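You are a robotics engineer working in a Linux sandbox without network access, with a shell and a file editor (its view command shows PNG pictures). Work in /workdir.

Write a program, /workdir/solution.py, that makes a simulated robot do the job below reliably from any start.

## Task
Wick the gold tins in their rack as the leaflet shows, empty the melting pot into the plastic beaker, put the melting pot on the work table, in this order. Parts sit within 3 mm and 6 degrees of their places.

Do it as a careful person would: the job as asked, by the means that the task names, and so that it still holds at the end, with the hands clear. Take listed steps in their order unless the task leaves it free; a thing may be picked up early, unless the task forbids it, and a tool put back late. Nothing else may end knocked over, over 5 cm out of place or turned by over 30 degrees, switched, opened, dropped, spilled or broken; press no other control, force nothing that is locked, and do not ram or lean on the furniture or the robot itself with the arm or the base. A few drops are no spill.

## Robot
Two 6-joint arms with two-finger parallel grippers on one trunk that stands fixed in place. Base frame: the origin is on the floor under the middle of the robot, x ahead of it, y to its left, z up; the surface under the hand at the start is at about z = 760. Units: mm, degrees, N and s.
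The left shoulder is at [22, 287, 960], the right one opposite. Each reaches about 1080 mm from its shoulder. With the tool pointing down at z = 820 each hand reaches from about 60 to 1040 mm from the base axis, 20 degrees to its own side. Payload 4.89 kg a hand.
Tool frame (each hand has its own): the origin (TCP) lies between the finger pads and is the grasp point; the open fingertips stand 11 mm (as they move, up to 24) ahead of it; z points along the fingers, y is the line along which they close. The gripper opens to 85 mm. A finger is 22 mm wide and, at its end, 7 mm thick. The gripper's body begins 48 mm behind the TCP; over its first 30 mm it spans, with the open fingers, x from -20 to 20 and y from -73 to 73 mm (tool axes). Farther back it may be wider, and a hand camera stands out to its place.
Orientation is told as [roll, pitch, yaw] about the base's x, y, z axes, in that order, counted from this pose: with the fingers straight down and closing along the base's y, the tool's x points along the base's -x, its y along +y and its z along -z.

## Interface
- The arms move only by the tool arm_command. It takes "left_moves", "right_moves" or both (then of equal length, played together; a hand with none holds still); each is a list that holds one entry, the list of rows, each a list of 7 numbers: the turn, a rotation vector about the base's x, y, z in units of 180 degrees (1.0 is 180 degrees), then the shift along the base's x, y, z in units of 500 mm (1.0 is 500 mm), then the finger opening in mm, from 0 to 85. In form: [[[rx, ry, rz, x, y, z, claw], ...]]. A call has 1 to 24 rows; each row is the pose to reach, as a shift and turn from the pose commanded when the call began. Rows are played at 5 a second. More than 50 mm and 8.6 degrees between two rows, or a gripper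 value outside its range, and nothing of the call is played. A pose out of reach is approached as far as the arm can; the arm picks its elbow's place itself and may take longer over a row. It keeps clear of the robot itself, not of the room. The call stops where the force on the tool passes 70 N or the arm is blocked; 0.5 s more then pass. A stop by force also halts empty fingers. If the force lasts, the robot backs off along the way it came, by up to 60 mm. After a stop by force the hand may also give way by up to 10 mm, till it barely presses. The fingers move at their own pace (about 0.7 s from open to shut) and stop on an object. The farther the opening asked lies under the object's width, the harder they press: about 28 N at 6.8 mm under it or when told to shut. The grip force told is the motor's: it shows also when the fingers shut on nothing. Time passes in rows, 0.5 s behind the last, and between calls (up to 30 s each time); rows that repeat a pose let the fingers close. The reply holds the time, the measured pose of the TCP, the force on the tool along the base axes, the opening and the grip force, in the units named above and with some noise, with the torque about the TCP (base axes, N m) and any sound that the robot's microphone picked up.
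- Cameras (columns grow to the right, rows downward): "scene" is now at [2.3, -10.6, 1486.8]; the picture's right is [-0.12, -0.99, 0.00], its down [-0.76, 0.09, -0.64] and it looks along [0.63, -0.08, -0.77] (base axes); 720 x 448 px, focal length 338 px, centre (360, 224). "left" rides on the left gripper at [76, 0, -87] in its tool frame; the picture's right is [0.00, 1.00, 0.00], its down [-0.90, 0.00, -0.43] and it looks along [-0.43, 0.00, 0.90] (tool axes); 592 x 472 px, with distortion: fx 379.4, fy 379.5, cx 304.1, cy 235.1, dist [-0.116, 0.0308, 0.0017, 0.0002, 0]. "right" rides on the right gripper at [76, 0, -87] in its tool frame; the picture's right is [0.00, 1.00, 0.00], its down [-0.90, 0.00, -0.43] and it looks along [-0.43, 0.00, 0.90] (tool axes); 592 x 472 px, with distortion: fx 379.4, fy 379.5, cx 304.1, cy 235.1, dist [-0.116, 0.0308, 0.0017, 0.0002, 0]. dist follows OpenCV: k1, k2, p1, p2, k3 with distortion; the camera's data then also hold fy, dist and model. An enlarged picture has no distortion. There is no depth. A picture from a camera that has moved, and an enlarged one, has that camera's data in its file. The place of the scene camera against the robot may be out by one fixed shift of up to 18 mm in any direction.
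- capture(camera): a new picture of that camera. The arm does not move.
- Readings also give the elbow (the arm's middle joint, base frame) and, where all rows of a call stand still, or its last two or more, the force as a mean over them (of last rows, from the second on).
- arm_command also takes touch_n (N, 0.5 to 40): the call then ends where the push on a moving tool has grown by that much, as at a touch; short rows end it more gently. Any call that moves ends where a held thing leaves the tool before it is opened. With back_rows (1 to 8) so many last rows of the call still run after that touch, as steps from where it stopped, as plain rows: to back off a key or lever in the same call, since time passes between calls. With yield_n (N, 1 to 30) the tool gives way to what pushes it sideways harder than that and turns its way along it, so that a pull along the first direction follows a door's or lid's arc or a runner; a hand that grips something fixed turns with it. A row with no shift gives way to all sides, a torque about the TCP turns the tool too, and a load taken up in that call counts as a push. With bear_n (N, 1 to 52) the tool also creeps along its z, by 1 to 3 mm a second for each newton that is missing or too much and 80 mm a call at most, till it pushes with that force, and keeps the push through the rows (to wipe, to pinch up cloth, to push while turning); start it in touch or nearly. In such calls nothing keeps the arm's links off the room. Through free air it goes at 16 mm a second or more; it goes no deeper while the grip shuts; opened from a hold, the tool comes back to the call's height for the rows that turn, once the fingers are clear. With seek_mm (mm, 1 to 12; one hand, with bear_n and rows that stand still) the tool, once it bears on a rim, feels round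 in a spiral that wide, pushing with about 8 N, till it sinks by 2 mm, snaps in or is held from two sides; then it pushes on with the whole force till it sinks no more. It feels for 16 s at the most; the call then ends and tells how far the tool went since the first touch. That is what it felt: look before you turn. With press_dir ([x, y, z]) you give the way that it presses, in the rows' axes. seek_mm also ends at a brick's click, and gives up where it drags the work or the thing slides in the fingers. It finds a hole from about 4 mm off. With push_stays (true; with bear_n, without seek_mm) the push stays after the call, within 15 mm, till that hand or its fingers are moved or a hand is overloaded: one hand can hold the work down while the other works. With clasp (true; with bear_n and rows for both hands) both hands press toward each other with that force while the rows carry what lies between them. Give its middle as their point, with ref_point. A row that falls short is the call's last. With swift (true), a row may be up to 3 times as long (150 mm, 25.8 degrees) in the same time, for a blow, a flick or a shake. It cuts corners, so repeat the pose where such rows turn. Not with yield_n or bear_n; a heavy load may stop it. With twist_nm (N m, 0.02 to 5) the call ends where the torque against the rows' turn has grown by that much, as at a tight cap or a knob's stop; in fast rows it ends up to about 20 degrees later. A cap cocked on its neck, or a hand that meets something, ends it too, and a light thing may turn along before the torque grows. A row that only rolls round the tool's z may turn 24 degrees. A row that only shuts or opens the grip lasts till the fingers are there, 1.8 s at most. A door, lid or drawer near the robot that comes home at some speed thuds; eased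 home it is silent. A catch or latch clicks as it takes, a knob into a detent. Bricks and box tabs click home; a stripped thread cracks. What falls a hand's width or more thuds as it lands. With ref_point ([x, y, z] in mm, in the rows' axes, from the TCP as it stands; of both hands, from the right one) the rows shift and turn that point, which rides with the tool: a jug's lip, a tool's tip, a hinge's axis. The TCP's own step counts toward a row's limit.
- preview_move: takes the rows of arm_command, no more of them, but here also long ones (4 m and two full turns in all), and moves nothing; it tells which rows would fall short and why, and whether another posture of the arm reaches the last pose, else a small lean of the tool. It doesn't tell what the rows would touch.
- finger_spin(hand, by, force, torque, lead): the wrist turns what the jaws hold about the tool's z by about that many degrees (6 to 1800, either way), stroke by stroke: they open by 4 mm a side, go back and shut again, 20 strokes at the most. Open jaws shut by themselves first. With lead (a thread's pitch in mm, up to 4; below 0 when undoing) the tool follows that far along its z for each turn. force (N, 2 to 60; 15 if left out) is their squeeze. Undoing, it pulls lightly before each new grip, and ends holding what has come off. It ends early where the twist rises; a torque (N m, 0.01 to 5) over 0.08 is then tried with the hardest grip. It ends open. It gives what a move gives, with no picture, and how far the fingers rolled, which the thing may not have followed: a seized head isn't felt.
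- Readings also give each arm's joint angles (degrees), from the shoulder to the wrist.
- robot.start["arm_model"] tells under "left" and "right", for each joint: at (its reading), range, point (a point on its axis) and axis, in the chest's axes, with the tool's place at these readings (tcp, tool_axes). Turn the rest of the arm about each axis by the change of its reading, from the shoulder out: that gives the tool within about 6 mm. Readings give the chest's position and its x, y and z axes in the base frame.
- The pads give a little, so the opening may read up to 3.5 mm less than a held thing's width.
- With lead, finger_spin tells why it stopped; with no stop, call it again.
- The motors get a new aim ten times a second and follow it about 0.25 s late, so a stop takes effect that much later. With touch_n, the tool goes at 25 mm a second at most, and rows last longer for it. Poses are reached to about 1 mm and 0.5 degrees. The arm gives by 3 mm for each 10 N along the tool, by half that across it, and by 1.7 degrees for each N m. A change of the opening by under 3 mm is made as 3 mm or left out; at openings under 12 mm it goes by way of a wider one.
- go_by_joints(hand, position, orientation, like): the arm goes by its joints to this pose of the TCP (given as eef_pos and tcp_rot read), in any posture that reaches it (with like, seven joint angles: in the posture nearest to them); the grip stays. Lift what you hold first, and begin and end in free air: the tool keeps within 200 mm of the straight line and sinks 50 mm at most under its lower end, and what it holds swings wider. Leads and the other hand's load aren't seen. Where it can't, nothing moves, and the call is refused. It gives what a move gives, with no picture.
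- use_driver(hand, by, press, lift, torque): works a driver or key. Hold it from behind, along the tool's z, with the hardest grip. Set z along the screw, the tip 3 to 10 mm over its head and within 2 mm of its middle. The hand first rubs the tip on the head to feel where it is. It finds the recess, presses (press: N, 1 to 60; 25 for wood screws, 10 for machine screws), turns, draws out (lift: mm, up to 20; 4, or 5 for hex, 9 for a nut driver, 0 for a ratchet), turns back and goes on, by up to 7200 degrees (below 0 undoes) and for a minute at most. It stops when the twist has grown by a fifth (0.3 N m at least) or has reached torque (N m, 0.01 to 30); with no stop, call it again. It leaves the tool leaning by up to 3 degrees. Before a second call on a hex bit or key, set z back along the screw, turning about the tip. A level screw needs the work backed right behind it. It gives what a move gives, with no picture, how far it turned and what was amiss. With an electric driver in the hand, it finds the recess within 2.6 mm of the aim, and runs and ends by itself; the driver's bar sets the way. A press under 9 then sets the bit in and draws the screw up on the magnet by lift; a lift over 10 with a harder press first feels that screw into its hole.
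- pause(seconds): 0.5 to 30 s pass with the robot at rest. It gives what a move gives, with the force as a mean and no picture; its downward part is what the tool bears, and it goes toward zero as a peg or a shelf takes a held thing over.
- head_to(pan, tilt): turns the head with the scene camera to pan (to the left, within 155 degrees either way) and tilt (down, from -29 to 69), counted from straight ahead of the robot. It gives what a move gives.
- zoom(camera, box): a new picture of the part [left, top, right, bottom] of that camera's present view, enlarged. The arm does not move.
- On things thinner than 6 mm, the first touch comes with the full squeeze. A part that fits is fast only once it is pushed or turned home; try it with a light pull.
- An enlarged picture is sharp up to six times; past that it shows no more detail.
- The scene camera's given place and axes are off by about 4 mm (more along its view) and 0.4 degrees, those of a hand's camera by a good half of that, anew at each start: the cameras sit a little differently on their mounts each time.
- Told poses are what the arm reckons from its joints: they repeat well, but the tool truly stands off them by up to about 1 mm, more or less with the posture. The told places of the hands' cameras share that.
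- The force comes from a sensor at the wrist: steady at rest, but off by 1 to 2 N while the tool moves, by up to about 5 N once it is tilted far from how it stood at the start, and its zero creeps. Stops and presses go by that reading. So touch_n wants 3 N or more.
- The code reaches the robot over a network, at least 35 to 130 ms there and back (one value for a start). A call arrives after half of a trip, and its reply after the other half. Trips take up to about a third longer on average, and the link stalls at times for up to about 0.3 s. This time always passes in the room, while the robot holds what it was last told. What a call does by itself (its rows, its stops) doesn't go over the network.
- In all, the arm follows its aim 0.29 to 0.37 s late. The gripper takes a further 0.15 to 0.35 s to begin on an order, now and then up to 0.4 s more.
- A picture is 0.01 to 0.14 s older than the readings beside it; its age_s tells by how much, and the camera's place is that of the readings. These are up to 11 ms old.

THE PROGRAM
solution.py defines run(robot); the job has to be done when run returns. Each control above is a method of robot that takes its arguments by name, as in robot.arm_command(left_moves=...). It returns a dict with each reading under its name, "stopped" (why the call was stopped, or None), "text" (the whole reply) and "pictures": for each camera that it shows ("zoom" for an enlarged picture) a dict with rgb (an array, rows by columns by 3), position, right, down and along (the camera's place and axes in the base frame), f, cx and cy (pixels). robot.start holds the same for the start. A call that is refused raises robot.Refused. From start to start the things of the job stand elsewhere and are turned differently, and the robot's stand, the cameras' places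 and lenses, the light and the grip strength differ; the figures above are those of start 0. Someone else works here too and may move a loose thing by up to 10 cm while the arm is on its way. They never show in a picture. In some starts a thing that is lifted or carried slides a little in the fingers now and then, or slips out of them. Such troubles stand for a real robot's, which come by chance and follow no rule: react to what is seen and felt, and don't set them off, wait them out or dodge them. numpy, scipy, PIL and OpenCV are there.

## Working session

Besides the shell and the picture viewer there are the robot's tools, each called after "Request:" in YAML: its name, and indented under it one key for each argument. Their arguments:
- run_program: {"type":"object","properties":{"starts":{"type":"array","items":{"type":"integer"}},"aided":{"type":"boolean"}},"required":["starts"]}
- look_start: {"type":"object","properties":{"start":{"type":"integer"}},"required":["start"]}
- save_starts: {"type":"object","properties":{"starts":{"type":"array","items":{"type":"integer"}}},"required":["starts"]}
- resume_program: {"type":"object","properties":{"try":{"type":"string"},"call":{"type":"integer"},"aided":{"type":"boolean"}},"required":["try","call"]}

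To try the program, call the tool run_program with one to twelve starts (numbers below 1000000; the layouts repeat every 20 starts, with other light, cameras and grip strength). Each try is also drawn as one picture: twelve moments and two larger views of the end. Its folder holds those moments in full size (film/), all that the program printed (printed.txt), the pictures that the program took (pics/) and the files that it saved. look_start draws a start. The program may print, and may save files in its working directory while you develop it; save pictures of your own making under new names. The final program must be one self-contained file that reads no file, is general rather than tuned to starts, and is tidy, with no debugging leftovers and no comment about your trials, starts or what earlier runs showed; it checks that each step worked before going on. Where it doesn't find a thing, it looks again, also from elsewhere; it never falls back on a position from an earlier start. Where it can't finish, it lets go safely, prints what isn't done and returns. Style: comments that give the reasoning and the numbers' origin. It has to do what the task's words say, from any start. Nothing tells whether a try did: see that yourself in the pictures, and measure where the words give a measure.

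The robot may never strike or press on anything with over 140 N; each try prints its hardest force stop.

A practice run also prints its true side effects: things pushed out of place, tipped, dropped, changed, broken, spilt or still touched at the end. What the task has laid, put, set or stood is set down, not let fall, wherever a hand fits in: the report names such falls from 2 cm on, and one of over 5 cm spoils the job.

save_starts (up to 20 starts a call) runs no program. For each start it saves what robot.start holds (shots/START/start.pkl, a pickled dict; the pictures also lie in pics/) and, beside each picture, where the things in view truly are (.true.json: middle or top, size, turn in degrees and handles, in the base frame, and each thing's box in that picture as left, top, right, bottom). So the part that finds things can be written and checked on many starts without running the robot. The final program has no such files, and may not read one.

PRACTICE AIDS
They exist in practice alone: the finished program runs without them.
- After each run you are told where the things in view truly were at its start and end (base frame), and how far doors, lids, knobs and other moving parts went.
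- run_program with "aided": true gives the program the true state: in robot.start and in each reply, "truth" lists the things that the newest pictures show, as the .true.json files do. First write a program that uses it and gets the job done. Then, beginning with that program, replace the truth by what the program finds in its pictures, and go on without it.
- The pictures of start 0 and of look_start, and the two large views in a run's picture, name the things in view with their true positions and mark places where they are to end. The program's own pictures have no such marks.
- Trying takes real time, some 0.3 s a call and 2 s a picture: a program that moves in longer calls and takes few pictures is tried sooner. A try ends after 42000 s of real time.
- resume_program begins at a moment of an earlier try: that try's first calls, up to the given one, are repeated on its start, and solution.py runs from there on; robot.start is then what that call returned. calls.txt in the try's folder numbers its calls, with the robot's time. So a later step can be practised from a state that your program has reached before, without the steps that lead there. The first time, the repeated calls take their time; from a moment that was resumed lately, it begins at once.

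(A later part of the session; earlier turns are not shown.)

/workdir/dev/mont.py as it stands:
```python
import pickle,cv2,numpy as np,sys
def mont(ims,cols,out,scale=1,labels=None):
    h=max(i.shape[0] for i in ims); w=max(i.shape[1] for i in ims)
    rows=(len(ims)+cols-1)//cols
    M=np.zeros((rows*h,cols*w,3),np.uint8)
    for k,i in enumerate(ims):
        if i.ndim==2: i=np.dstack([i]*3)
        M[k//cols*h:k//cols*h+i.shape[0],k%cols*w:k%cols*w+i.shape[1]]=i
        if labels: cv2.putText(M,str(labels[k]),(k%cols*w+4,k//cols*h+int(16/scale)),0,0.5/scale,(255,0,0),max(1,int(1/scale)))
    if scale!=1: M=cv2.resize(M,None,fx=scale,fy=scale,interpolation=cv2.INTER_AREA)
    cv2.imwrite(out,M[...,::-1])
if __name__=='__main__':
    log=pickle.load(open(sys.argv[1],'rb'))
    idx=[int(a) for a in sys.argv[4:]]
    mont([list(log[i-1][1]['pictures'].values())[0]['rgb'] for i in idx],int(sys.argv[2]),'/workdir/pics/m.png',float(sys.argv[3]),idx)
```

```bash
cd /workdir && cat src/a_base.py src/d_room.py
```

```text
import copy
import itertools

import cv2
import numpy as np
from scipy.optimize import least_squares
from scipy.spatial.transform import Rotation

UP = np.array([0.0, 0.0, 1.0])
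TOOL_DOWN = np.diag([-1.0, 1.0, -1.0])  # the tool's axes at roll = pitch = yaw = 0


class Trouble(Exception):
    """A step that can't be finished; the text says what is amiss."""


def turn(axis, degrees):
    return Rotation.from_rotvec(np.radians(degrees) * np.asarray(axis, float)).as_matrix()


def spin(degrees):
    return turn(UP, degrees)


def wrap(degrees, period=360.0):
    return (degrees + period / 2) % period - period / 2


def unit(v):
    return v / (np.linalg.norm(v, axis=-1, keepdims=True) + 1e-12)


def heading(v):
    return float(np.degrees(np.arctan2(v[1], v[0])))


def apart(a, b):
    """Distance as seen from above."""
    return np.linalg.norm(np.asarray(a)[..., :2] - np.asarray(b)[..., :2], axis=-1)


def tool_axes(yaw, lean=0.0, roll=0.0):
    """The tool's axes. It leans about its closing line; a positive lean raises the camera."""
    return spin(yaw) @ turn([1, 0, 0], roll) @ turn([0, 1, 0], lean) @ TOOL_DOWN


def tool_angles(axes, near_yaw):
    yaw, roll, lean = Rotation.from_matrix(axes @ TOOL_DOWN).as_euler("ZXY", degrees=True)
    return np.array([near_yaw + wrap(yaw - near_yaw), lean, roll])


def fingertip(opening):
    """How far the fingertips stand ahead of the TCP (measured by touching the table)."""
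    return float(np.interp(opening, [0, 20, 36, 44, 60, 85], [24, 24.3, 22.9, 22, 19, 10.8]))


class View:
    """One picture with its camera."""

    def __init__(self, picture):
        self.rgb = picture.get("rgb")
        self.eye = np.array(picture["position"], float)
        u, _, vt = np.linalg.svd(np.array([picture[k] for k in ("right", "down", "along")], float).T)
        self.axes = u @ vt
        self.f = np.array([picture["f"], picture.get("fy", picture["f"])], float)
        # The told centre counts from a pixel's corner, OpenCV from its middle.
        self.centre = np.array([picture["cx"], picture["cy"]], float) - 0.5
        self.dist = np.array(picture.get("dist", np.zeros(5)), float)
        self.size = np.array(self.rgb.shape[1::-1])
        self.tcp = self.tool = self.opening = None  # set for a hand's camera
        self.cache = {}

    def corrected(self, error):
        """The view with its camera shifted (mm) and turned (degrees) in the camera's own axes."""
        view = copy.copy(self)
        view.eye = self.eye + self.axes @ error[:3]
        view.axes = self.axes @ Rotation.from_rotvec(np.radians(error[3:6])).as_matrix()
        return view

    def in_hand(self):
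        """The view of a hand's camera, told in the tool's frame."""
        view = copy.copy(self)
        view.eye, view.axes = (self.eye - self.tcp) @ self.tool, self.tool.T @ self.axes
        view.tcp, view.tool = np.zeros(3), np.eye(3)
        return view

    def depth(self, points):
        return (np.asarray(points, float) - self.eye) @ self.axes[:, 2]

    def project(self, points):
        q = (np.asarray(points, float) - self.eye) @ self.axes
        z = np.maximum(q[..., 2], 1e-3)
        # Clipped, as the lens polynomial would fold far points back into the picture.
        x, y = np.clip(q[..., 0] / z, -3, 3), np.clip(q[..., 1] / z, -3, 3)
        k1, k2, p1, p2, k3 = self.dist
        r = np.minimum(x * x + y * y, 2.0)
        gain = 1 + r * (k1 + r * (k2 + r * k3))
        bent = [x * gain + 2 * p1 * x * y + p2 * (r + 2 * x * x), y * gain + p1 * (r + 2 * y * y) + 2 * p2 * x * y]
        return np.stack(bent, -1) * self.f + self.centre

    def rays(self, pixels):
        matrix = np.array([[self.f[0], 0, self.centre[0]], [0, self.f[1], self.centre[1]], [0, 0, 1]])
        flat = cv2.undistortPointsIter(np.array(pixels, float).reshape(-1, 1, 2), matrix, self.dist, None, None,
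                                       (cv2.TERM_CRITERIA_COUNT, 12, 0)).reshape(-1, 2)
        return unit(np.c_[flat, np.ones(len(flat))] @ self.axes.T)

    def on_level(self, pixels, z):
        rays = self.rays(pixels)
        return self.eye + rays * ((z - self.eye[2]) / np.minimum(rays[:, 2], -1e-3))[:, None]


class Arm:
    """One arm with its gripper and camera. A pose is a TCP position and (yaw, lean, roll)."""

    def __init__(self, robot, name):
        self.robot, self.name = robot, name
        self.model = robot.start["arm_model"][name]
        self.chest = np.array(robot.start["chest position"], float)
        self.read(robot.start)
        self.aim_pos, self.aim_axes = self.pos, self.axes  # rows count from the pose last commanded
        self.angles = np.array([robot.start[name + "_tcp_rot"][2], 0.0, 0.0])
        self.claw = 85.0
        self.lens = View(robot.start["pictures"][name])
        self.mount_pos = (self.lens.eye - self.pos) @ self.axes
        self.mount_axes = self.axes.T @ self.lens.axes
        self.camera_error = np.zeros(6)

    def read(self, reply):
        self.pos = np.array(reply[self.name + "_eef_pos"], float)
        self.axes = Rotation.from_euler("xyz", reply[self.name + "_tcp_rot"], degrees=True).as_matrix() @ TOOL_DOWN
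        self.joints = np.array(reply[self.name + "_joint angles"], float)
        self.opening = reply[self.name + "_opening"]
        self.squeeze = reply[self.name + "_grip_force"]
        self.force = np.array(reply[self.name + "_contact_force"], float)

    def follow(self, poses, **options):
        """Plays the poses, one a row. Returns why the arm stopped early, or None."""
        for first in range(0, len(poses), 24):
            part = poses[first:first + 24]
            rows = [np.r_[Rotation.from_matrix(tool_axes(*angles) @ self.aim_axes.T).as_rotvec() / np.pi,
                          (pos - self.aim_pos) / 500, self.claw].tolist() for pos, angles in part]
            reply = self.robot.arm_command(**{self.name + "_moves": [rows]}, **options)
            self.read(reply)
            pos, angles = part[-1]
            if reply["stopped"] or np.linalg.norm(self.pos - pos) > 6:
                off = [np.linalg.norm(p - self.pos) + 100 * np.linalg.norm(tool_axes(*a) - self.axes) for p, a in part]
                self.aim_pos, self.aim_axes = self.pos, self.axes
                self.angles = np.array(part[int(np.argmin(off))][1], float)
                return reply["stopped"] or "it fell short of its aim"
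            self.aim_pos, self.aim_axes, self.angles = np.array(pos, float), tool_axes(*angles), np.array(angles, float)
        return None

    def line_to(self, pos, angles, step, turn_step):
        """Rows for a straight move that eases in and out; the steps are those at its fastest."""
        pos, angles = np.array(pos, float), np.array(angles, float)
        steps = max(np.linalg.norm(pos - self.aim_pos) / step, np.abs(angles - self.angles).sum() / turn_step)
        count = int(np.ceil(steps)) + (3 if steps > 2 else 1)
        pace = np.minimum(np.minimum(np.arange(1, count + 1), np.arange(count, 0, -1)) / 2.5, 1)
        return [(self.aim_pos + t * (pos - self.aim_pos), self.angles + t * (angles - self.angles))
                for t in np.cumsum(pace) / pace.sum()]

    def move(self, pos, angles=None, step=40.0, turn_step=7.0, **options):
        rows = self.line_to(pos, self.angles if angles is None else angles, step, turn_step)
        return self.follow(rows + rows[-1:], **options)  # the last row twice, to be at rest for a picture

    def settle(self, pos, angles):
        """A move that is corrected by the readings, as friction leaves the arm about 0.5 mm off its aim."""
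        stopped = self.move(pos, angles, step=20.0)
        for _ in range(3):
            if stopped or apart(self.pos, pos) < 0.3 and np.abs(self.axes - tool_axes(*angles)).max() < 0.004:
                break
            self.aim_pos, self.aim_axes = self.pos, self.axes
            stopped = self.move(pos, angles)
        return stopped

    def grip(self, opening):
        """Six rows: the fingers begin up to 0.75 s late and need up to 0.7 s."""
        self.claw = float(opening)
        return self.follow([(self.aim_pos, self.angles)] * 6)

    def camera_at(self, target, distance, yaw, slant):
        """The pose that points the camera at a target, slant degrees off straight down."""
        own_slant = np.degrees(np.arccos(self.mount_axes[2, 2]))
        angles = (yaw, own_slant - slant, 0.0)
        axes = tool_axes(*angles)
        return np.asarray(target) - distance * axes @ self.mount_axes[:, 2] - axes @ self.mount_pos, angles

    def look(self, around=None, margin=0.0):
        """A picture: all of the view, or enlarged to the given points with a margin (mm)."""
        if around is None:
            view = View(self.robot.capture(camera=self.name)["pictures"][self.name])
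        else:
            lens = copy.copy(self.lens)
            lens.eye, lens.axes = self.pos + self.axes @ self.mount_pos, self.axes @ self.mount_axes
            around = np.reshape(around, (-1, 3))
            pixels = lens.project(around)
            pad = margin * lens.f[0] / max(lens.depth(around).min(), 50)
            low, high = np.maximum(pixels.min(0) - pad, 0), np.minimum(pixels.max(0) + pad, lens.size)
            half = lens.size * np.clip(((high - low) / lens.size).max(), 1 / 6, 0.95) / 2  # sharp up to six times
            middle = np.clip((low + high) / 2, half, lens.size - half)
            box = np.r_[middle - half, middle + half].round().tolist()
            view = View(self.robot.zoom(camera=self.name, box=box)["pictures"]["zoom"])
        view.tool = view.axes @ self.mount_axes.T
        view.tcp = view.eye - view.tool @ self.mount_pos
        view.opening = self.opening
        return view.corrected(self.camera_error)

    def links(self, joints):
        """TCP, tool axes and each joint's axis and point at these joint angles."""
        rot, shift, axes, points = np.eye(3), self.chest, [], []
        for axis, point, change in zip(np.array(self.model["axis"]), np.array(self.model["point"]),
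                                       joints - self.model["at"]):
            axes.append(rot @ axis)
            points.append(rot @ point + shift)
            step = turn(axis, change)
            rot, shift = rot @ step, shift + rot @ (point - step @ point)
        return rot @ self.model["tcp"] + shift, rot @ np.array(self.model["tool_axes"]).T, np.array(axes), np.array(points)

    def solve(self, pos, angles, near=None):
        """Joint angles for a pose, in the present posture or that of near; None if the arm can't."""
        joints, wanted = np.array(self.joints if near is None else near, float), tool_axes(*angles)
        if near is None:  # the wrist has to unwind the long way where the yaw asks for it
            joints[6] += (angles[0] - self.angles[0]) * np.sign(self.links(joints)[2][6, 2])
        for _ in range(40):
            tcp, tool, axes, points = self.links(joints)
            miss = np.r_[(pos - tcp) / 300, Rotation.from_matrix(wanted @ tool.T).as_rotvec()]
            if np.abs(miss).max() < 2e-3:
                low, high = np.array(self.model["range"]).T
                inside = (joints > low + 4) & (joints < high - 4) | (low == high)
                return joints if inside.all() else None
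            jacobian = np.vstack([np.cross(axes, tcp - points).T / 300, axes.T])
            change = np.linalg.solve(jacobian.T @ jacobian + 1e-3 * np.eye(7), jacobian.T @ miss)
            joints += np.degrees(change * min(1, 0.5 / np.abs(change).max()))
        return None
# ---------------------------------------------------------------- keeping clear
# An obstacle is an array of balls (x, y, z, radius). Big or tippy things get a margin in their radius.

HAND_BOXES = [((-53, -39, -200), (39, 39, -80)), ((38, -17, -126), (102, 17, -80))]  # the gripper's base; the camera


def balls(thing, outlines, radius):
    points = thing.at(np.vstack(outlines)[:, :3])
    return np.c_[points, np.full(len(points), radius)]


def leaflet_balls(leaflet):
    """A tent 420 mm long: the board up to its top, 265 mm high, and the strut behind it."""
    return balls(leaflet, [stroke((foot, y, 0), (156, y, 268), 26) for foot in (0, 193) for y in np.arange(0, -421, -15)], 14)


def beaker_balls(beaker):
    return balls(beaker, [ring(0, 0, -z, BEAKER_RADIUS + 7 * (z == 0), 30) for z in range(0, 90, 10)], 10)


def pot_balls(pot, radius=10):
    """The bowl with its spouts, the handle, and the hook across from it."""
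    return balls(pot, [ring(0, 0, -z, r, 48) for z, r in ((0, 73), (15, 60), (30, 56), (45, 52), (56, 42))]
                 + [HANDLE, ring(11 - HANDLE_END, 0, 0, 11, 8), stroke((70, 0, 0), (100, 0, -10), 4)], radius)


def pin_balls(rack):
    return np.vstack([balls(rack, [stroke(pin + low * UP, pin + high * UP, 6) for pin in PINS], radius)
                      for low, high, radius in ((RACK_TOP, PIN_SHOULDER - 3, 6.5), (PIN_SHOULDER, PIN_TOP, 3))])


def clearance(arm, pos, angles, opening, obstacles, load=None, near=None):
    """The least gap (mm) between the obstacles and the hand, its load (a box in the tool's frame), the wrist
    and the forearm. Minus infinity where the arm can't take the pose."""
    joints = arm.solve(pos, angles, near)
    if joints is None:
        return -np.inf
    axes = tool_axes(*angles)
    gaps = [100.0]
    close = obstacles[np.linalg.norm(obstacles[:, :3] - pos, axis=1) < 300]
    if len(close):
        local = (close[:, :3] - pos) @ axes
        for low, high in finger_boxes(opening) + HAND_BOXES + ([] if load is None else [load]):
            gaps.append((np.linalg.norm(local - np.clip(local, low, high), axis=1) - close[:, 3]).min())
    # The links are tubes of 42 mm radius; the wrist's last two axes cross 242 mm behind the TCP.
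    elbow, forearm, wrist = arm.links(joints)[3][3:6]
    cross = pos - 242 * axes[:, 2]
    tubes = [(elbow, forearm), (forearm - 0.2 * (wrist - forearm), wrist), (wrist - 0.15 * (cross - wrist), cross),
             (cross - 20 * axes[:, 2], cross + 60 * axes[:, 2])]
    for start, end in tubes if len(obstacles) else []:
        share = np.clip((obstacles[:, :3] - start) @ (end - start) / ((end - start) ** 2).sum(), 0, 1)
        gaps.append((np.linalg.norm(obstacles[:, :3] - start - np.outer(share, end - start), axis=1) - obstacles[:, 3]).min() - 42)
    return float(min(gaps))


def route(arm, pos, angles, obstacles, load=None):
    """The stops of a clear way to a pose: straight if it can be, else over a higher level, turning on
    the way, first or last. None if there is no such way."""
    start, begin = arm.aim_pos, arm.angles
    pos, angles = np.array(pos, float), np.array(angles, float)
    opening = max(arm.opening, arm.claw)

    def gap(at, turned):
        return clearance(arm, at, turned, opening, obstacles, load)

    def clear(stops):
        for (a, from_angles), (b, to_angles) in zip([(start, begin)] + stops, stops):
            count = int(np.linalg.norm(b - a) / 20 + np.abs(to_angles - from_angles).sum() / 10) + 2
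            if any(gap(a + t * (b - a), from_angles + t * (to_angles - from_angles)) < wanted
                   for t in np.linspace(0, 1, count)[1:]):
                return False
        return True

    wanted = max(min(8.0, gap(start, begin) - 1, gap(pos, angles) - 1), -8.0)
    ways = [[(pos, angles)], [(start, angles), (pos, angles)], [(pos, begin), (pos, angles)]]
    for level in max(start[2], pos[2]) + np.array([0, 40, 100, 200]):
        above_start, above_end = np.r_[start[:2], level], np.r_[pos[:2], level]
        ways += [[(above_start, begin)] + middle + [(above_end, angles), (pos, angles)]
                 for middle in ([], [(above_start, angles)], [(above_end, begin)])]
    return next(filter(clear, ways), None)
```

```bash
cd /workdir && cat src/b_vision.py src/c_things.py
```

```text
# ---------------------------------------------------------------- picture tools

def finger_boxes(opening):
    """Boxes round the fingers and their links, as (low corner, high corner) in the tool's frame."""
    tip, gap = fingertip(opening), max(opening, 0) / 2
    boxes = [((-11, gap, tip - 38), (11, gap + 7, tip)),
             ((-11, gap + 5, tip - 42), (11, gap + 14, tip - 6)),
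             ((-18, gap + 2, tip - 60), (18, gap + 34, tip - 39)),
             ((-20, max(gap - 12, 0), -92), (20, 74, tip - 60))]
    return [box for low, high in boxes
            for box in ((low, high), ((low[0], -high[1], low[2]), (high[0], -low[1], high[2])))]


def open_view(view):
    """1 where a picture shows the room, 0 at its border and where the hand's own fingers are."""
    if "open" not in view.cache:
        mask = np.zeros(view.rgb.shape[:2], np.uint8)
        mask[3:-3, 3:-3] = 1
        if view.tcp is not None:
            for low, high in finger_boxes(view.opening):
                sides = [np.linspace(a - 0.7, b + 0.7, 4) for a, b in zip(low, high)]
                points = np.stack(np.meshgrid(*sides), -1).reshape(-1, 3) @ view.tool.T + view.tcp
                cv2.fillConvexPoly(mask, cv2.convexHull(view.project(points).astype(np.int32)), 0)
        view.cache["open"] = mask.astype(np.float32)
    return view.cache["open"]


def tones(view, blur):
    """Logarithms of the colours: their differences don't depend on the light's strength or cast."""
    blur = round(max(blur, 0.6), 1)
    if blur not in view.cache:
        view.cache[blur] = np.log(cv2.GaussianBlur(view.rgb.astype(np.float32), (0, 0), blur) + 20)
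    return view.cache[blur]


def hues(view):
    """Per pixel log(red / green) and log(green / blue), counted from the white of the cloth."""
    if "hues" not in view.cache:
        logs = np.log(cv2.GaussianBlur(view.rgb.astype(np.float32), (0, 0), 0.8) + 6)
        ratios = logs[..., :2] - logs[..., 1:]
        pale = (logs[..., 1] > np.percentile(logs[..., 1], 50)) & (np.abs(ratios).max(-1) < 0.22)
        view.cache["hues"] = ratios - (np.median(ratios[pale], 0) if pale.mean() > 0.05 else 0)
    return view.cache["hues"]


def sample(image, pixels):
    pixels = np.asarray(pixels, np.float32)
    flat = pixels.reshape(-1, pixels.shape[-2], 2)
    values = cv2.remap(image, flat[..., 0], flat[..., 1], cv2.INTER_LINEAR, borderMode=cv2.BORDER_REPLICATE)
    return values.reshape(pixels.shape[:-1] + image.shape[2:])


def pixels_per_mm(view, point):
    return view.f[0] / max(float(view.depth(point)), 40.0)


class Grid:
    """A level raster over the table: rows go with x, columns with y."""

    def __init__(self, middle, half, cell):
        self.middle, self.cell = np.array(middle[:2], float), cell
        counts = np.ceil(np.broadcast_to(half, 2) / cell)
        self.xy = np.stack(np.meshgrid(*[m + cell * np.arange(-n, n + 1) for m, n in zip(self.middle, counts)],
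                                       indexing="ij"), -1)

    def pixels(self, view, z):
        return view.project(np.dstack([self.xy, np.full(self.xy.shape[:2], z)]))

    def stamp(self, points, weights):
        """A kernel that sums a map over these points, which are given from a thing's middle."""
        half = int(np.abs(points).max() / self.cell) + 2
        kernel = np.zeros((2 * half + 1, 2 * half + 1), np.float32)
        np.add.at(kernel, tuple(np.round(points / self.cell + half).astype(int).T), weights)
        return kernel


def summed(image, kernel):
    return cv2.filter2D(image, -1, kernel, borderType=cv2.BORDER_CONSTANT)


def edge_map(view, grid, z, faint):
    """Edges as seen from above at height z: (cos, sin) of twice their direction, and what is in view.

    Twice the direction makes light-to-dark and dark-to-light alike. All edges much stronger
    than faint count the same, so the cloth's bold print averages out along an outline.
    """
    pixels = grid.pixels(view, z)
    image = sample(tones(view, 0.45 * grid.cell * pixels_per_mm(view, np.r_[grid.middle, z])), pixels)
    seen = (sample(open_view(view), pixels) > 0.99).astype(np.float32)
    dx, dy = (cv2.Sobel(image, cv2.CV_32F, *order, scale=1 / 8) for order in ((0, 1), (1, 0)))
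    xx, yy, xy = (cv2.GaussianBlur((a * b).mean(-1), (0, 0), 0.7) for a, b in ((dx, dx), (dy, dy), (dx, dy)))
    weight = seen / (xx + yy + faint ** 2)
    return (xx - yy) * weight, 2 * xy * weight, seen


# An outline is an array of rows (x, y, z, three of its direction, half width). A half width
# of 0 is a plain edge; otherwise it is a wire or a thin wall with an edge on either side.

def ring(x, y, z, radius, count, half_width=0.0):
    a = (np.arange(count) + 0.5) * 2 * np.pi / count
    return np.c_[x + radius * np.cos(a), y + radius * np.sin(a), 0 * a + z, -np.sin(a), np.cos(a), 0 * a, 0 * a + half_width]


def stroke(start, end, count, half_width=0.0):
    start, end = np.array(start, float), np.array(end, float)
    points = start + np.outer((np.arange(count) + 0.5) / count, end - start)
    return np.c_[points, np.tile(unit(end - start), (count, 1)), np.full(count, half_width)]


def oblong(x, y, z, spacing):
    corners = [np.array(c, float) for c in ((x, y, z), (-x, y, z), (-x, -y, z), (x, -y, z))]
    return np.vstack([stroke(a, b, int(np.linalg.norm(b - a) / spacing) + 2)
                      for a, b in zip(corners, corners[1:] + corners[:1])])


class Thing:
    """Where a thing is: the middle of its foot, and its axes."""

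    def __init__(self, pos, axes=None, support=0.0):
        self.pos = np.array(pos, float)
        self.axes = np.eye(3) if axes is None else axes
        self.support = support  # the share of its outline that the pictures bear out

    @property
    def yaw(self):
        return heading(self.axes[:, 0])

    @property
    def tilt(self):
        return float(np.degrees(np.arccos(np.clip(self.axes[2, 2], -1, 1))))

    def at(self, points):
        return np.asarray(points, float) @ self.axes.T + self.pos

    def seen_from(self, pos, axes):
        return Thing((self.pos - pos) @ axes, axes.T @ self.axes, self.support)

    def carried_by(self, pos, axes):
        return Thing(pos + axes @ self.pos, axes @ self.axes, self.support)


def outline_scores(views, grid, outline, foot, yaws=(0,), faint=0.012):
    """For each yaw, a map of how well a level outline fits the edges with the thing's foot at that height."""
    levels = [(outline[outline[:, 2] == z], [edge_map(view, grid, foot + z, faint) for view in views])
              for z in np.unique(outline[:, 2])]
    levels = [(part, np.sum(maps, 0)) for part, maps in levels]
    scores = []
    for yaw in yaws:
        total = seen = 0
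        for part, (cos, sin, visible) in levels:
            points = (part[:, :3] @ spin(yaw).T)[:, :2]
            twice = 2 * (np.arctan2(part[:, 4], part[:, 3]) + np.radians(yaw + 90))
            total = total + summed(cos, grid.stamp(points, np.cos(twice))) + summed(sin, grid.stamp(points, np.sin(twice)))
            seen = seen + summed(visible, grid.stamp(points, np.ones(len(part))))
        scores.append(total / np.maximum(seen, 0.7 * len(outline) * len(views)))
    return np.array(scores)


def tamed(misses, scale):
    """Misses far beyond the scale count little more than those near it."""
    return np.sign(misses) * scale * np.sqrt(np.log1p((misses / scale) ** 2))


def edges_near(view, points, directions, half_widths, reach, faint):
    """Looks across an outline, up to reach mm to either side, for the edge that runs along it.

    Returns the pixel found for each point, the direction across, and whether it was in view and found.
    """
    scale = pixels_per_mm(view, points.mean(0))
    pixels = view.project(points)
    along = unit(view.project(points + 0.1 * directions) - pixels)
    across = along[:, ::-1] * [1, -1]
    image = tones(view, min(0.15 * scale, 1.5))
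    span = max(reach * scale, 2.0)
    offsets = np.linspace(-span, span, 2 * int(min(span * 2, 40)) + 1)
    half = max(1.0, 0.2 * scale)
    length = max(1.5, 0.7 * scale)

    def contrast(shift):
        middle = pixels[:, None] + across[:, None] * (offsets + shift[:, None])[..., None]
        change = sum(sample(image, middle + (k * length * along + half * across)[:, None])
                     - sample(image, middle + (k * length * along - half * across)[:, None]) for k in (-1, 0, 1)) / 3
        return np.sqrt((change ** 2).mean(-1))

    widths = half_widths * view.f[0] / np.maximum(view.depth(points), 40)
    strength = np.sqrt(contrast(-widths) * contrast(widths)) if widths.any() else contrast(widths)
    liking = np.sqrt(strength) * (1 - 0.4 * (offsets / span) ** 2)  # of two edges, rather the nearer
    liking[:, 1:-1] *= (strength[:, 1:-1] >= strength[:, :-2]) & (strength[:, 1:-1] >= strength[:, 2:])
    best = liking[:, 1:-1].argmax(1) + 1
    before, peak, after = (strength[np.arange(len(best)), best + k] for k in (-1, 0, 1))
    offset = offsets[best] + np.clip((before - after) / (2 * (before - 2 * peak + after) - 1e-9), -1, 1) * (offsets[1] - offsets[0])
    visible = sample(open_view(view), pixels[None])[0] > 0.99
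    found = visible & (peak > faint) & (peak >= before) & (peak >= after)
    return pixels + across * offset[:, None], across, visible, found


def fit(outline, guess, views, leeway, reaches=(3, 1.5, 0.8), faint=0.03):
    """Moves a thing until its outline lies on the pictures' edges.

    leeway says how far the guess may be out: mm along x, y, z and degrees about them; 0 holds
    that value. outline is an array, or a function of the camera's place in the thing's frame.
    """
    leeway = np.array(leeway, float)
    free = leeway > 0

    def moved(values):
        change = np.zeros(6)
        change[free] = values
        return Thing(guess.pos + change[:3], Rotation.from_rotvec(np.radians(change[3:])).as_matrix() @ guess.axes)

    values = np.zeros(free.sum())
    for reach in reaches:
        thing, marks, in_view = moved(values), [], 0
        for view in views:
            rows = outline((view.eye - thing.pos) @ thing.axes) if callable(outline) else outline
            edge, across, visible, found = edges_near(view, thing.at(rows[:, :3]), rows[:, 3:6] @ thing.axes.T,
                                                      rows[:, 6], reach, faint)
            in_view += max(visible.sum(), 0.25 * len(rows))
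            scale = pixels_per_mm(view, thing.pos)
            marks.append((view, rows[found, :3], edge[found], across[found] / (0.6 + 0.1 * scale)))

        def misses(values):
            thing = moved(values)
            gaps = [((view.project(thing.at(points)) - edge) * across).sum(1) for view, points, edge, across in marks]
            return np.r_[tamed(np.concatenate(gaps), max(0.7, reach / 2)), values / leeway[free]]

        result = least_squares(misses, values, max_nfev=12)
        values = result.x
    thing = moved(values)
    thing.support = float((np.abs(result.fun[:-len(values)]) < tamed(1.3, max(0.7, reach / 2))).sum() / in_view)
    return thing


# ---------------------------------------------------------------- matched points

def features(view):
    if "features" not in view.cache:
        points, marks = cv2.SIFT_create(2500, contrastThreshold=0.025).detectAndCompute(
            cv2.cvtColor(view.rgb, cv2.COLOR_RGB2GRAY), open_view(view).astype(np.uint8))
        # OpenCV's SIFT tells its places a quarter of a pixel too far right and down.
        view.cache["features"] = np.array([p.pt for p in points]).reshape(-1, 2) - 0.25, marks
    return view.cache["features"]


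def matches(views):
    """For each pair of pictures: their numbers and the pixels that look alike."""
    pairs = []
    for i, j in itertools.combinations(range(len(views)), 2):
        (first, marks_first), (second, marks_second) = features(views[i]), features(views[j])
        if min(len(first), len(second)) > 10:
            alike = cv2.BFMatcher(crossCheck=True).match(marks_first, marks_second)
            pairs.append((i, j, first[[m.queryIdx for m in alike]], second[[m.trainIdx for m in alike]]))
    return pairs


def crossings(views):
    """The points in space where the rays of matched pixels meet."""
    points = [np.zeros((0, 3))]
    for i, j, first, second in matches(views):
        a, b, between = views[i].rays(first), views[j].rays(second), views[j].eye - views[i].eye
        normal = np.cross(a, b)
        square = (normal ** 2).sum(1) + 1e-12
        s, t = (np.cross(between, b) * normal).sum(1) / square, (np.cross(between, a) * normal).sum(1) / square
        good = (np.abs(normal @ between) < 0.004 * s * np.sqrt(square)) & (square > 0.01) & (np.minimum(s, t) > 100)
        points.append(views[i].eye + (a * s[:, None])[good])
    return np.vstack(points)


def calibrate(views, table):
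    """How a hand's camera truly sits: the error that makes the cloth's print agree in all pictures.

    Returns that error and the table's height as this arm reckons it, or None with too few matches.
    """
    pairs = []
    for i, j, first, second in matches(views):
        near = np.flatnonzero(apart(views[i].on_level(first, table), views[j].on_level(second, table)) < 9)
        if len(near) >= 8:
            near = near[::max(1, len(near) // 60)]
            pairs.append((i, j, views[i].rays(first[near]) @ views[i].axes, views[j].rays(second[near]) @ views[j].axes))
    if sum(len(pair[2]) for pair in pairs) < 100:
        return None
    # The mount's told spread, the table's, and for each picture the arm's own small error.
    spread = np.r_[[2.5] * 3, [0.25] * 3, 1.5, np.tile([0.3] * 3 + [0.03] * 3, len(views))]

    def misses(values, scale):
        errors = values * spread
        fixed = [view.corrected(errors[:6] + errors[7 + 6 * k:13 + 6 * k]) for k, view in enumerate(views)]
        gaps = []
        for i, j, first, second in pairs:
            rays = first @ fixed[i].axes.T
            points = fixed[i].eye + rays * ((table + errors[6] - fixed[i].eye[2]) / rays[:, 2:])
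            gaps.append((unit(points - fixed[j].eye) @ fixed[j].axes - second)[:, :2].ravel() * fixed[j].f[0])
        return np.r_[2 * tamed(np.concatenate(gaps), scale), values]

    values = np.zeros(len(spread))
    for scale in (2.0, 0.5):
        values = least_squares(misses, values, args=(scale,), max_nfev=12).x
    errors = values * spread
    return errors[:6], table + errors[6]
# ---------------------------------------------------------------- the things of the job
# Sizes in mm, measured in enlarged pictures; heights count from a thing's foot.

RACK_TOP, POCKET_FLOOR, PIN_SHOULDER, PIN_TOP = 20.0, 12.0, 36.0, 61.0
POCKETS = np.array([(x, y, POCKET_FLOOR) for y in (-31, 31) for x in (-31, 31)])
PINS = np.array([(x, y, 0.0) for y in (-31, 31) for x in (-72, 72)])
TIN_RADIUS, TIN_HEIGHT = 19.0, 19.0
WICK_HEIGHT, WICK_RADIUS, TAB_RADIUS = 40.0, 1.2, 7.5
BAR_HEIGHT, BAR_HOLES, RAIL_TOP = 8.0, (-72, -31, 31, 72), 15.0
BOARD_FLOOR = 4.0

RACK_OUTLINE = np.vstack([oblong(86, 58, RACK_TOP, 5)] + [ring(x, y, RACK_TOP, 20, 28) for x, y, _ in POCKETS])
TAB_OUTLINE = ring(0, 0, 1.2, 7.27, 40)
BAR_OUTLINE = np.vstack([oblong(82, 8, BAR_HEIGHT, 4)] + [ring(x, 0, BAR_HEIGHT, 3.6, 12) for x in BAR_HOLES])


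def tint(view, red, blue):
    """1 where log(red / green) and log(green / blue) lie in these ranges."""
    hue = hues(view)
    inside = (hue[..., 0] > red[0]) & (hue[..., 0] < red[1]) & (hue[..., 1] > blue[0]) & (hue[..., 1] < blue[1])
    return inside.astype(np.float32)


def brown(view):
    return tint(view, (0.24, 0.65), (0.45, 1.0))


def gold(view):
    return tint(view, (0.0, 0.75), (0.95, 9))


def teal(view):
    return tint(view, (-1.3, -0.3), (-0.3, 0.15))


def colour_map(views, grid, z, colour):
    """The share of the pictures that show this colour at each place of the raster."""
    total = seen = 0
    for view in views:
        pixels = grid.pixels(view, z)
        visible = sample(open_view(view), pixels)
        total, seen = total + visible * sample(colour(view), pixels), seen + visible
    return (total / np.maximum(seen, 0.5)).astype(np.float32)


def patch(grid, half_x, half_y, yaw):
    """A kernel that averages a map over an oblong."""
    xs, ys = (np.arange(-half, half + 0.1, grid.cell / 2) for half in (half_x, half_y))
    points = np.stack(np.meshgrid(xs, ys), -1).reshape(-1, 2) @ spin(yaw)[:2, :2].T
    return grid.stamp(points, np.full(len(points), 1 / len(points)))


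def best_places(grid, scores, yaws, foot, gap, count):
    """The best places in a stack of score maps, one map for each yaw. Each place found rules out
    those within gap mm along and across it."""
    best, found = scores.max(0), []
    for _ in range(count):
        at = np.unravel_index(np.argmax(best), best.shape)
        found.append(Thing(np.r_[grid.xy[at], foot], spin(yaws[int(np.argmax(scores[:, at[0], at[1]]))]), float(best[at])))
        best[np.linalg.norm((grid.xy - grid.xy[at]) @ found[-1].axes[:2, :2] / gap, axis=-1) < 1] = -np.inf
    return found


def spot_rack_edges(views, middle, half, table):
    """For a hand's camera, in which the wood's sheen can wash out its colour."""
    grid, yaws = Grid(middle, np.add(half, 100), 2.0), np.arange(0, 180, 2)
    return best_places(grid, outline_scores(views, grid, RACK_OUTLINE, table, yaws), yaws, table, 20, 2)


def spot_rack(views, middle, half, table):
    """For the scene camera, whose place is too uncertain for the edges alone."""
    grid, yaws = Grid(middle, np.add(half, 100), 3.0), np.arange(0, 180, 4)
    wood = colour_map(views, grid, table + RACK_TOP, brown)
    scores = np.array([2 * summed(wood, patch(grid, 84, 56, yaw)) - 2 * summed(wood, patch(grid, 106, 78, yaw)) for yaw in yaws])
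    return best_places(grid, scores + outline_scores(views, grid, RACK_OUTLINE, table, yaws), yaws, table, 120, 2)


def spot_bars(views, middle, half, foot):
    grid, yaws = Grid(middle, np.add(half, 90), 2.0), np.arange(0, 180, 3)
    paint = colour_map(views, grid, foot + BAR_HEIGHT, teal)
    # Teal along the bar and none beside it.
    scores = np.array([2 * summed(paint, patch(grid, 80, 7, yaw)) - 2.5 * summed(paint, patch(grid, 84, 24, yaw)) for yaw in yaws])
    return best_places(grid, scores, yaws, foot, (150, 14), 3)


def spot_tins(views, middle, half, foot):
    grid = Grid(middle, np.add(half, 30), 1.25)
    shine = colour_map(views, grid, foot + TIN_HEIGHT / 2, gold)
    shine = 1.5 * summed(shine, patch(grid, 15, 15, 0)) - summed(shine, patch(grid, 32, 32, 0))
    # Highlights eat into the gold, so the rim has to tell the exact place.
    rims = outline_scores(views, grid, ring(0, 0, TIN_HEIGHT, TIN_RADIUS, 90), foot, faint=0.03)
    return best_places(grid, np.clip(shine, 0, 0.5) * (1 + 2 * rims), [0], foot, 34, 6)


def rod_map(view, scale):
    """Per pixel, from 0 to 1: how much it looks like part of an upright wick, which differs from
    what lies on both its sides and stays the same along its length."""
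    key = ("rods", round(scale, 1))
    if key not in view.cache:
        coarse = np.stack(np.meshgrid(*[np.linspace(0, n - 1, 24) for n in view.size]), -1).reshape(-1, 2)
        points = view.eye + 300 * view.rays(coarse)
        along = cv2.resize(unit(view.project(points + UP) - view.project(points)).reshape(24, 24, 2), tuple(view.size.tolist()))
        across = along[..., ::-1] * [1, -1]
        pixels = np.stack(np.meshgrid(*[np.arange(n) for n in view.size]), -1)
        image = tones(view, 0.5 * scale)

        def change(way, mm):
            return np.sqrt(((sample(image, pixels + way * (mm * scale)) - image) ** 2).mean(-1))

        beside = np.minimum(change(across, 2.6), change(across, -2.6))
        lengthwise = (change(along, 2.6) + change(along, -2.6)) / 2
        view.cache[key] = (beside / (beside + lengthwise + 0.03)).astype(np.float32)
    return view.cache[key]


def spot_wicks(views, middle, half, foot):
    grid = Grid(middle, half, 1.0)
    total = seen = 0
    for view in views:
        rods = rod_map(view, pixels_per_mm(view, np.r_[grid.middle, foot + 20]))
        for z in np.arange(8, WICK_HEIGHT - 2, 4):
            pixels = grid.pixels(view, foot + z)
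            visible = sample(open_view(view), pixels)
            total, seen = total + visible * (sample(rods, pixels) - 0.2), seen + visible / 8
    rods = total / 8 / np.maximum(seen, 0.75 * len(views))
    tabs = outline_scores(views, grid, TAB_OUTLINE, foot)[0]
    return best_places(grid, (rods + 0.5 * cv2.dilate(tabs, np.ones((3, 3))))[None], [0], foot, 14, 8)


def facing(rows, eye):
    """For each row of a ring round the z axis: is it on the camera's side of the wall's two outlines?"""
    return ((eye[:2] - rows[:, :2]) * rows[:, :2]).sum(1) > 0


def flanks(eye, low, high, count):
    """The two outlines of a round wall; low and high are its (radius, z) at both ends."""
    towards, spread = heading(eye), np.degrees(np.arccos(min(high[0] / max(np.hypot(*eye[:2]), 1e-6), 1)))
    return np.vstack([stroke(*[spin(towards + side * spread) @ [radius, 0, z] for radius, z in (low, high)], count)
                      for side in (-1, 1)])


def tin_outline(eye):
    bead, base = ring(0, 0, TIN_HEIGHT - 0.45, TIN_RADIUS, 80, 0.55), ring(0, 0, 1, TIN_RADIUS, 80)
    return np.vstack([bead, base[facing(base, eye)], flanks(eye, (TIN_RADIUS, 2), (TIN_RADIUS, TIN_HEIGHT - 4), 5)])


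def held_tin_outline(eye):
    """Only the near and far arcs: the jaws press the sides in, which would make the tin seem farther off."""
    rows = tin_outline(eye)
    return rows[np.abs(rows[:, :3] @ unit(np.cross(UP, eye))) < 11]


def wick_outline(eye):
    tip = ring(0, 0, WICK_HEIGHT, 0.8, 16)
    return np.vstack([TAB_OUTLINE, tip[~facing(tip, eye)], stroke((0, 0, 8), (0, 0, WICK_HEIGHT - 1), 20, WICK_RADIUS)])


# The beaker and the pot are told by the middle of their rims; the pot's x points away from its handle.
BEAKER_HEIGHT, BEAKER_RADIUS = 90.0, 35.0
POT_DEPTH, POT_RADIUS, POT_LIP, HANDLE_END, HOT_PLATE = 60.0, 68.5, 62.0, 190.0, 72.0
BEAKER_OUTLINE = np.vstack([ring(0, 0, 0, BEAKER_RADIUS, 90, 0.8), ring(0, 0, 2 - BEAKER_HEIGHT, 30, 40, 0.6)])
POT_RIM = np.vstack([ring(0, 0, 0, radius, 120) for radius in (60.5, POT_RADIUS)])
POT_RIM = POT_RIM[np.abs(POT_RIM[:, 0]) > 32]  # the spouts at both sides aren't round
HANDLE = np.vstack([stroke((-a, side * wide, 0), (-b, side * narrow, 0), 16, 1.5)
                    for side in (-1, 1) for a, b, wide, narrow in ((75, 143, 15.4, 11), (143, 176, 11, 11))])
POT_OUTLINE = np.vstack([POT_RIM, HANDLE])


def spot_beaker(views, middle, half, table):
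    """It may stand on the table, on a coaster 11 mm thick, or aslant on both."""
    grid, found = Grid(middle, np.add(half, 40), 1.2), []
    for rim in table + BEAKER_HEIGHT + np.array([0, 5, 11]):
        scores = outline_scores(views, grid, ring(0, 0, 0, BEAKER_RADIUS, 180), rim, faint=0.006)
        found += best_places(grid, scores, [0], rim, 30, 3)
    return distinct(found, 30)


def fit_beaker(guess, views):
    leans = [np.eye(3)] + [turn(spin(way)[:, 0], 12) for way in range(0, 360, 60)]
    fits = [fit(BEAKER_OUTLINE, Thing(guess.pos, axes), views, (4, 4, 4, 6, 6, 0), (5, 2.5, 1.2), 0.015) for axes in leans]
    return max(fits, key=lambda beaker: beaker.support)


def spot_pot(views, middle, half, rim):
    grid, yaws = Grid(middle, np.add(half, 70), 2.0), np.arange(-90, 91, 1.5)
    bowls = best_places(grid, outline_scores(views, grid, POT_RIM, rim, (0, 90)), (0, 0), rim, 50, 3)
    found = []
    for bowl in bowls:
        near = Grid(bowl.pos, HANDLE_END + 10, 1.5)
        scores = outline_scores(views, near, POT_OUTLINE, rim, yaws)
        found += best_places(near, np.where(apart(near.xy, bowl.pos) < 8, scores, -1), yaws, rim, 50, 1)
    return distinct(found, 50)


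def find_leaflet(views, table):
    """The leaflet's easel, from the points of its print, which lie on a plane that leans back by 30 degrees.

    It is told by the left end of its front foot, with x to its back.
    """
    points = crossings(views) - table * UP
    points = points[(points[:, 2] > 30) & (points[:, 2] < 275)]
    best = np.zeros((0, 3)), 0
    for yaw in np.arange(-45, 45, 0.5):
        feet = points @ spin(yaw) - np.outer(points[:, 2], [np.tan(np.radians(30)), 0, 0])
        alike = np.abs(feet[:, :1] - feet[:, 0]) < 2.5
        if len(feet) and alike.sum(1).max() > len(best[0]):
            best = feet[alike[alike.sum(1).argmax()]], yaw
    feet, yaw = best
    if len(feet) < 60:
        return None
    # The print ends 15 mm inside the edge; the last few points may be strays.
    return Thing(spin(yaw) @ [np.median(feet[:, 0]), np.sort(feet[:, 1])[-4] + 18, table], spin(yaw))


def distinct(things, gap):
    """The best first, without those that lie within gap mm of a better one."""
    kept = []
    for thing in sorted(things, key=lambda thing: -thing.support):
        if all(apart(thing.pos, other.pos) > gap for other in kept):
            kept.append(thing)
    return kept
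```

```bash
cd /workdir && cat dev/util.py dev/log.py build.sh; ls runs/016_start2 runs/016_start2/pics | head -60
```

```text
import pickle,glob,numpy as np,cv2,sol
from sol import *
from mont import mont
np.set_printoptions(precision=2,suppress=True,linewidth=170)
def mkview(d):
    v=View.__new__(View); v.__dict__.update(d); v.cache={}; return v
def loadlog(f):
    log,T=pickle.load(open(f,'rb'))
    return {k:[mkview(d) for d in v] for k,v in log.items()},T
def tr(T,n): return [t for k,t in T.items() if k[0]==n]
def show(ims,cols,scale=1,labels=None): mont(ims,cols,'/workdir/pics/m.png',scale,labels)
def dots(v,P,im=None,col=(255,0,255),r=12):
    im=v.rgb.copy() if im is None else im
    for u in v.project(np.reshape(P,(-1,3))): cv2.circle(im,tuple(np.clip(u*16,-1e5,1e5).round().astype(int).tolist()),r,col,-1,cv2.LINE_AA,4)
    return im
def data():
    return {s:({k:[mkview(d) for d in v] for k,v in l.items()},T) for s,(l,T) in pickle.load(open('/workdir/dev/data.pkl','rb')).items()}
def over(v,th,outline,im=None,r=12,col=(255,0,255)):
    rows=outline((v.eye-th.pos)@th.axes) if callable(outline) else outline
    return dots(v,th.at(rows[:,:3]),im,col,r)
def crop(v,im,P,m,size=300):
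    u=v.project(P); h=m*pixels_per_mm(v,P); M=np.array([[size/2/h,0,size/2-u[0]*size/2/h],[0,size/2/h,size/2-u[1]*size/2/h]])
    return cv2.warpAffine(im,M,(size,size),flags=cv2.INTER_CUBIC)
def resid(v,th,outline,reach=1.0,faint=.03):
    rows=outline((v.eye-th.pos)@th.axes) if callable(outline) else outline
    P=th.at(rows[:,:3]); e,a,vis,f=edges_near(v,P,rows[:,3:6]@th.axes.T,rows[:,6],reach,faint)
    r=((e-v.project(P))*a).sum(1)/pixels_per_mm(v,th.pos); r[~f]=np.nan; return rows,r
def fits(run):
    out=[]
    for who,name,vs,g,r in pickle.load(open(glob.glob(f'/workdir/runs/{run}/fits.pkl')[0],'rb')):
        G,R=Thing.__new__(Thing),Thing.__new__(Thing); G.__dict__=g; R.__dict__=r
        out.append((who,getattr(sol,name,None),[mkview(v) for v in vs],G,R))
    return out
def showfits(run,idx,cols=3,scale=1,r=14,mask=False,gain=1):
    F=fits(run); ims=[]
    for i in idx:
        who,o,vs,g,t=F[i]
        for v in vs[:2]:
            im=np.clip(v.rgb*float(gain),0,255).astype(np.uint8)
            if mask: im[cv2.Canny((open_view(v)*255).astype(np.uint8),50,100)>0]=(0,255,0)
            ims.append(over(v,t,o,im,r=r))
    show(ims,cols,scale)


# ---- dev logging
import pickle as _pk, sys as _sys, traceback as _tb
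np.set_printoptions(suppress=True); _LOG=[]; _run=run; _fit=fit; _out=open('dev.txt','w')
def _p(*a): print(*a,file=_out,flush=True)
print0=print
def _vd(v): return {k:x for k,x in v.__dict__.items() if k!='cache'}
_T=[0]
def fit(outline,guess,views,*a,**k):
    r=_fit(outline,guess,views,*a,**k); who=_sys._getframe(1).f_code.co_name
    name=outline.__name__ if callable(outline) else next((n for n,x in globals().items() if x is outline),'?')
    _LOG.append((who,name,[_vd(v) for v in views],guess.__dict__.copy(),r.__dict__.copy()))
    if who not in('<listcomp>','fit_beaker'): _p(len(_LOG)-1,'t%.0f'%_T[0],who,name,r.pos.round(2),'d',(r.pos-guess.pos).round(2),'rot',np.degrees(Rotation.from_matrix(r.axes@guess.axes.T).as_rotvec()).round(1),'s%.2f'%r.support)
    return r
class _P:
    def __init__(s,r): s.r=r; s.n=0
    def __getattr__(s,n):
        f=getattr(s.r,n)
        if n in('start','Refused'): return f
        def g(**k):
            r=f(**k); s.n+=1; _T[0]=r.get('time',_T[0])
            if r.get('stopped') and 'as much as was asked' not in r['stopped']: _p('   call',s.n,'t%.0f'%_T[0],'STOP',r['stopped'][:200])
            snd=[l for l in r.get('text','').split('\n') if 'sound' in l.lower() or 'hear' in l.lower()]
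            if snd: _p('   call',s.n,snd)
            return r
        return g
def run(robot):
    global print
    P=_P(robot)
    def print(*a,**k):
        if 'file' in k: return print0(*a,**k)
        _p('   call',P.n,*a)
        if not str(a[0]).startswith(' '): print0(*a)
    try: _run(P)
    except Exception: _p(_tb.format_exc()); print0(_tb.format_exc()[-100:])
    _pk.dump(_LOG,open('fits.pkl','wb'))
#!/bin/bash
cd /workdir; python3 - "$@" <<'P'
import glob,sys
s='\n\n'.join(open(f).read() for f in sorted(glob.glob('src/*.py')))
open('dev/sol.py','w').write(s)
open('solution.py','w').write(s+''.join(open(f).read() for f in sys.argv[1:]))
P
runs/016_start2:
calls.txt
dev.txt
film
film.png
fits.pkl
pics
printed.txt
solution.py

runs/016_start2/pics:
000_left.json
000_left.png
000_right.json
000_right.png
000_scene.json
000_scene.png
003_scene.json
003_scene.png
006_left.json
006_left.png
008_left.json
008_left.png
011_left.json
011_left.png
013_left.json
013_left.png
016_left.json
016_left.png
018_left.json
018_left.png
021_left.json
021_left.png
024_zoom.json
024_zoom.png
026_zoom.json
026_zoom.png
029_zoom.json
029_zoom.png
039_zoom.json
039_zoom.png
042_left.json
042_left.png
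043_zoom.json
043_zoom.png
053_left.json
053_left.png
054_zoom.json
054_zoom.png
064_left.json
064_left.png
065_zoom.json
065_zoom.png
075_left.json
075_left.png
076_zoom.json
076_zoom.png
```

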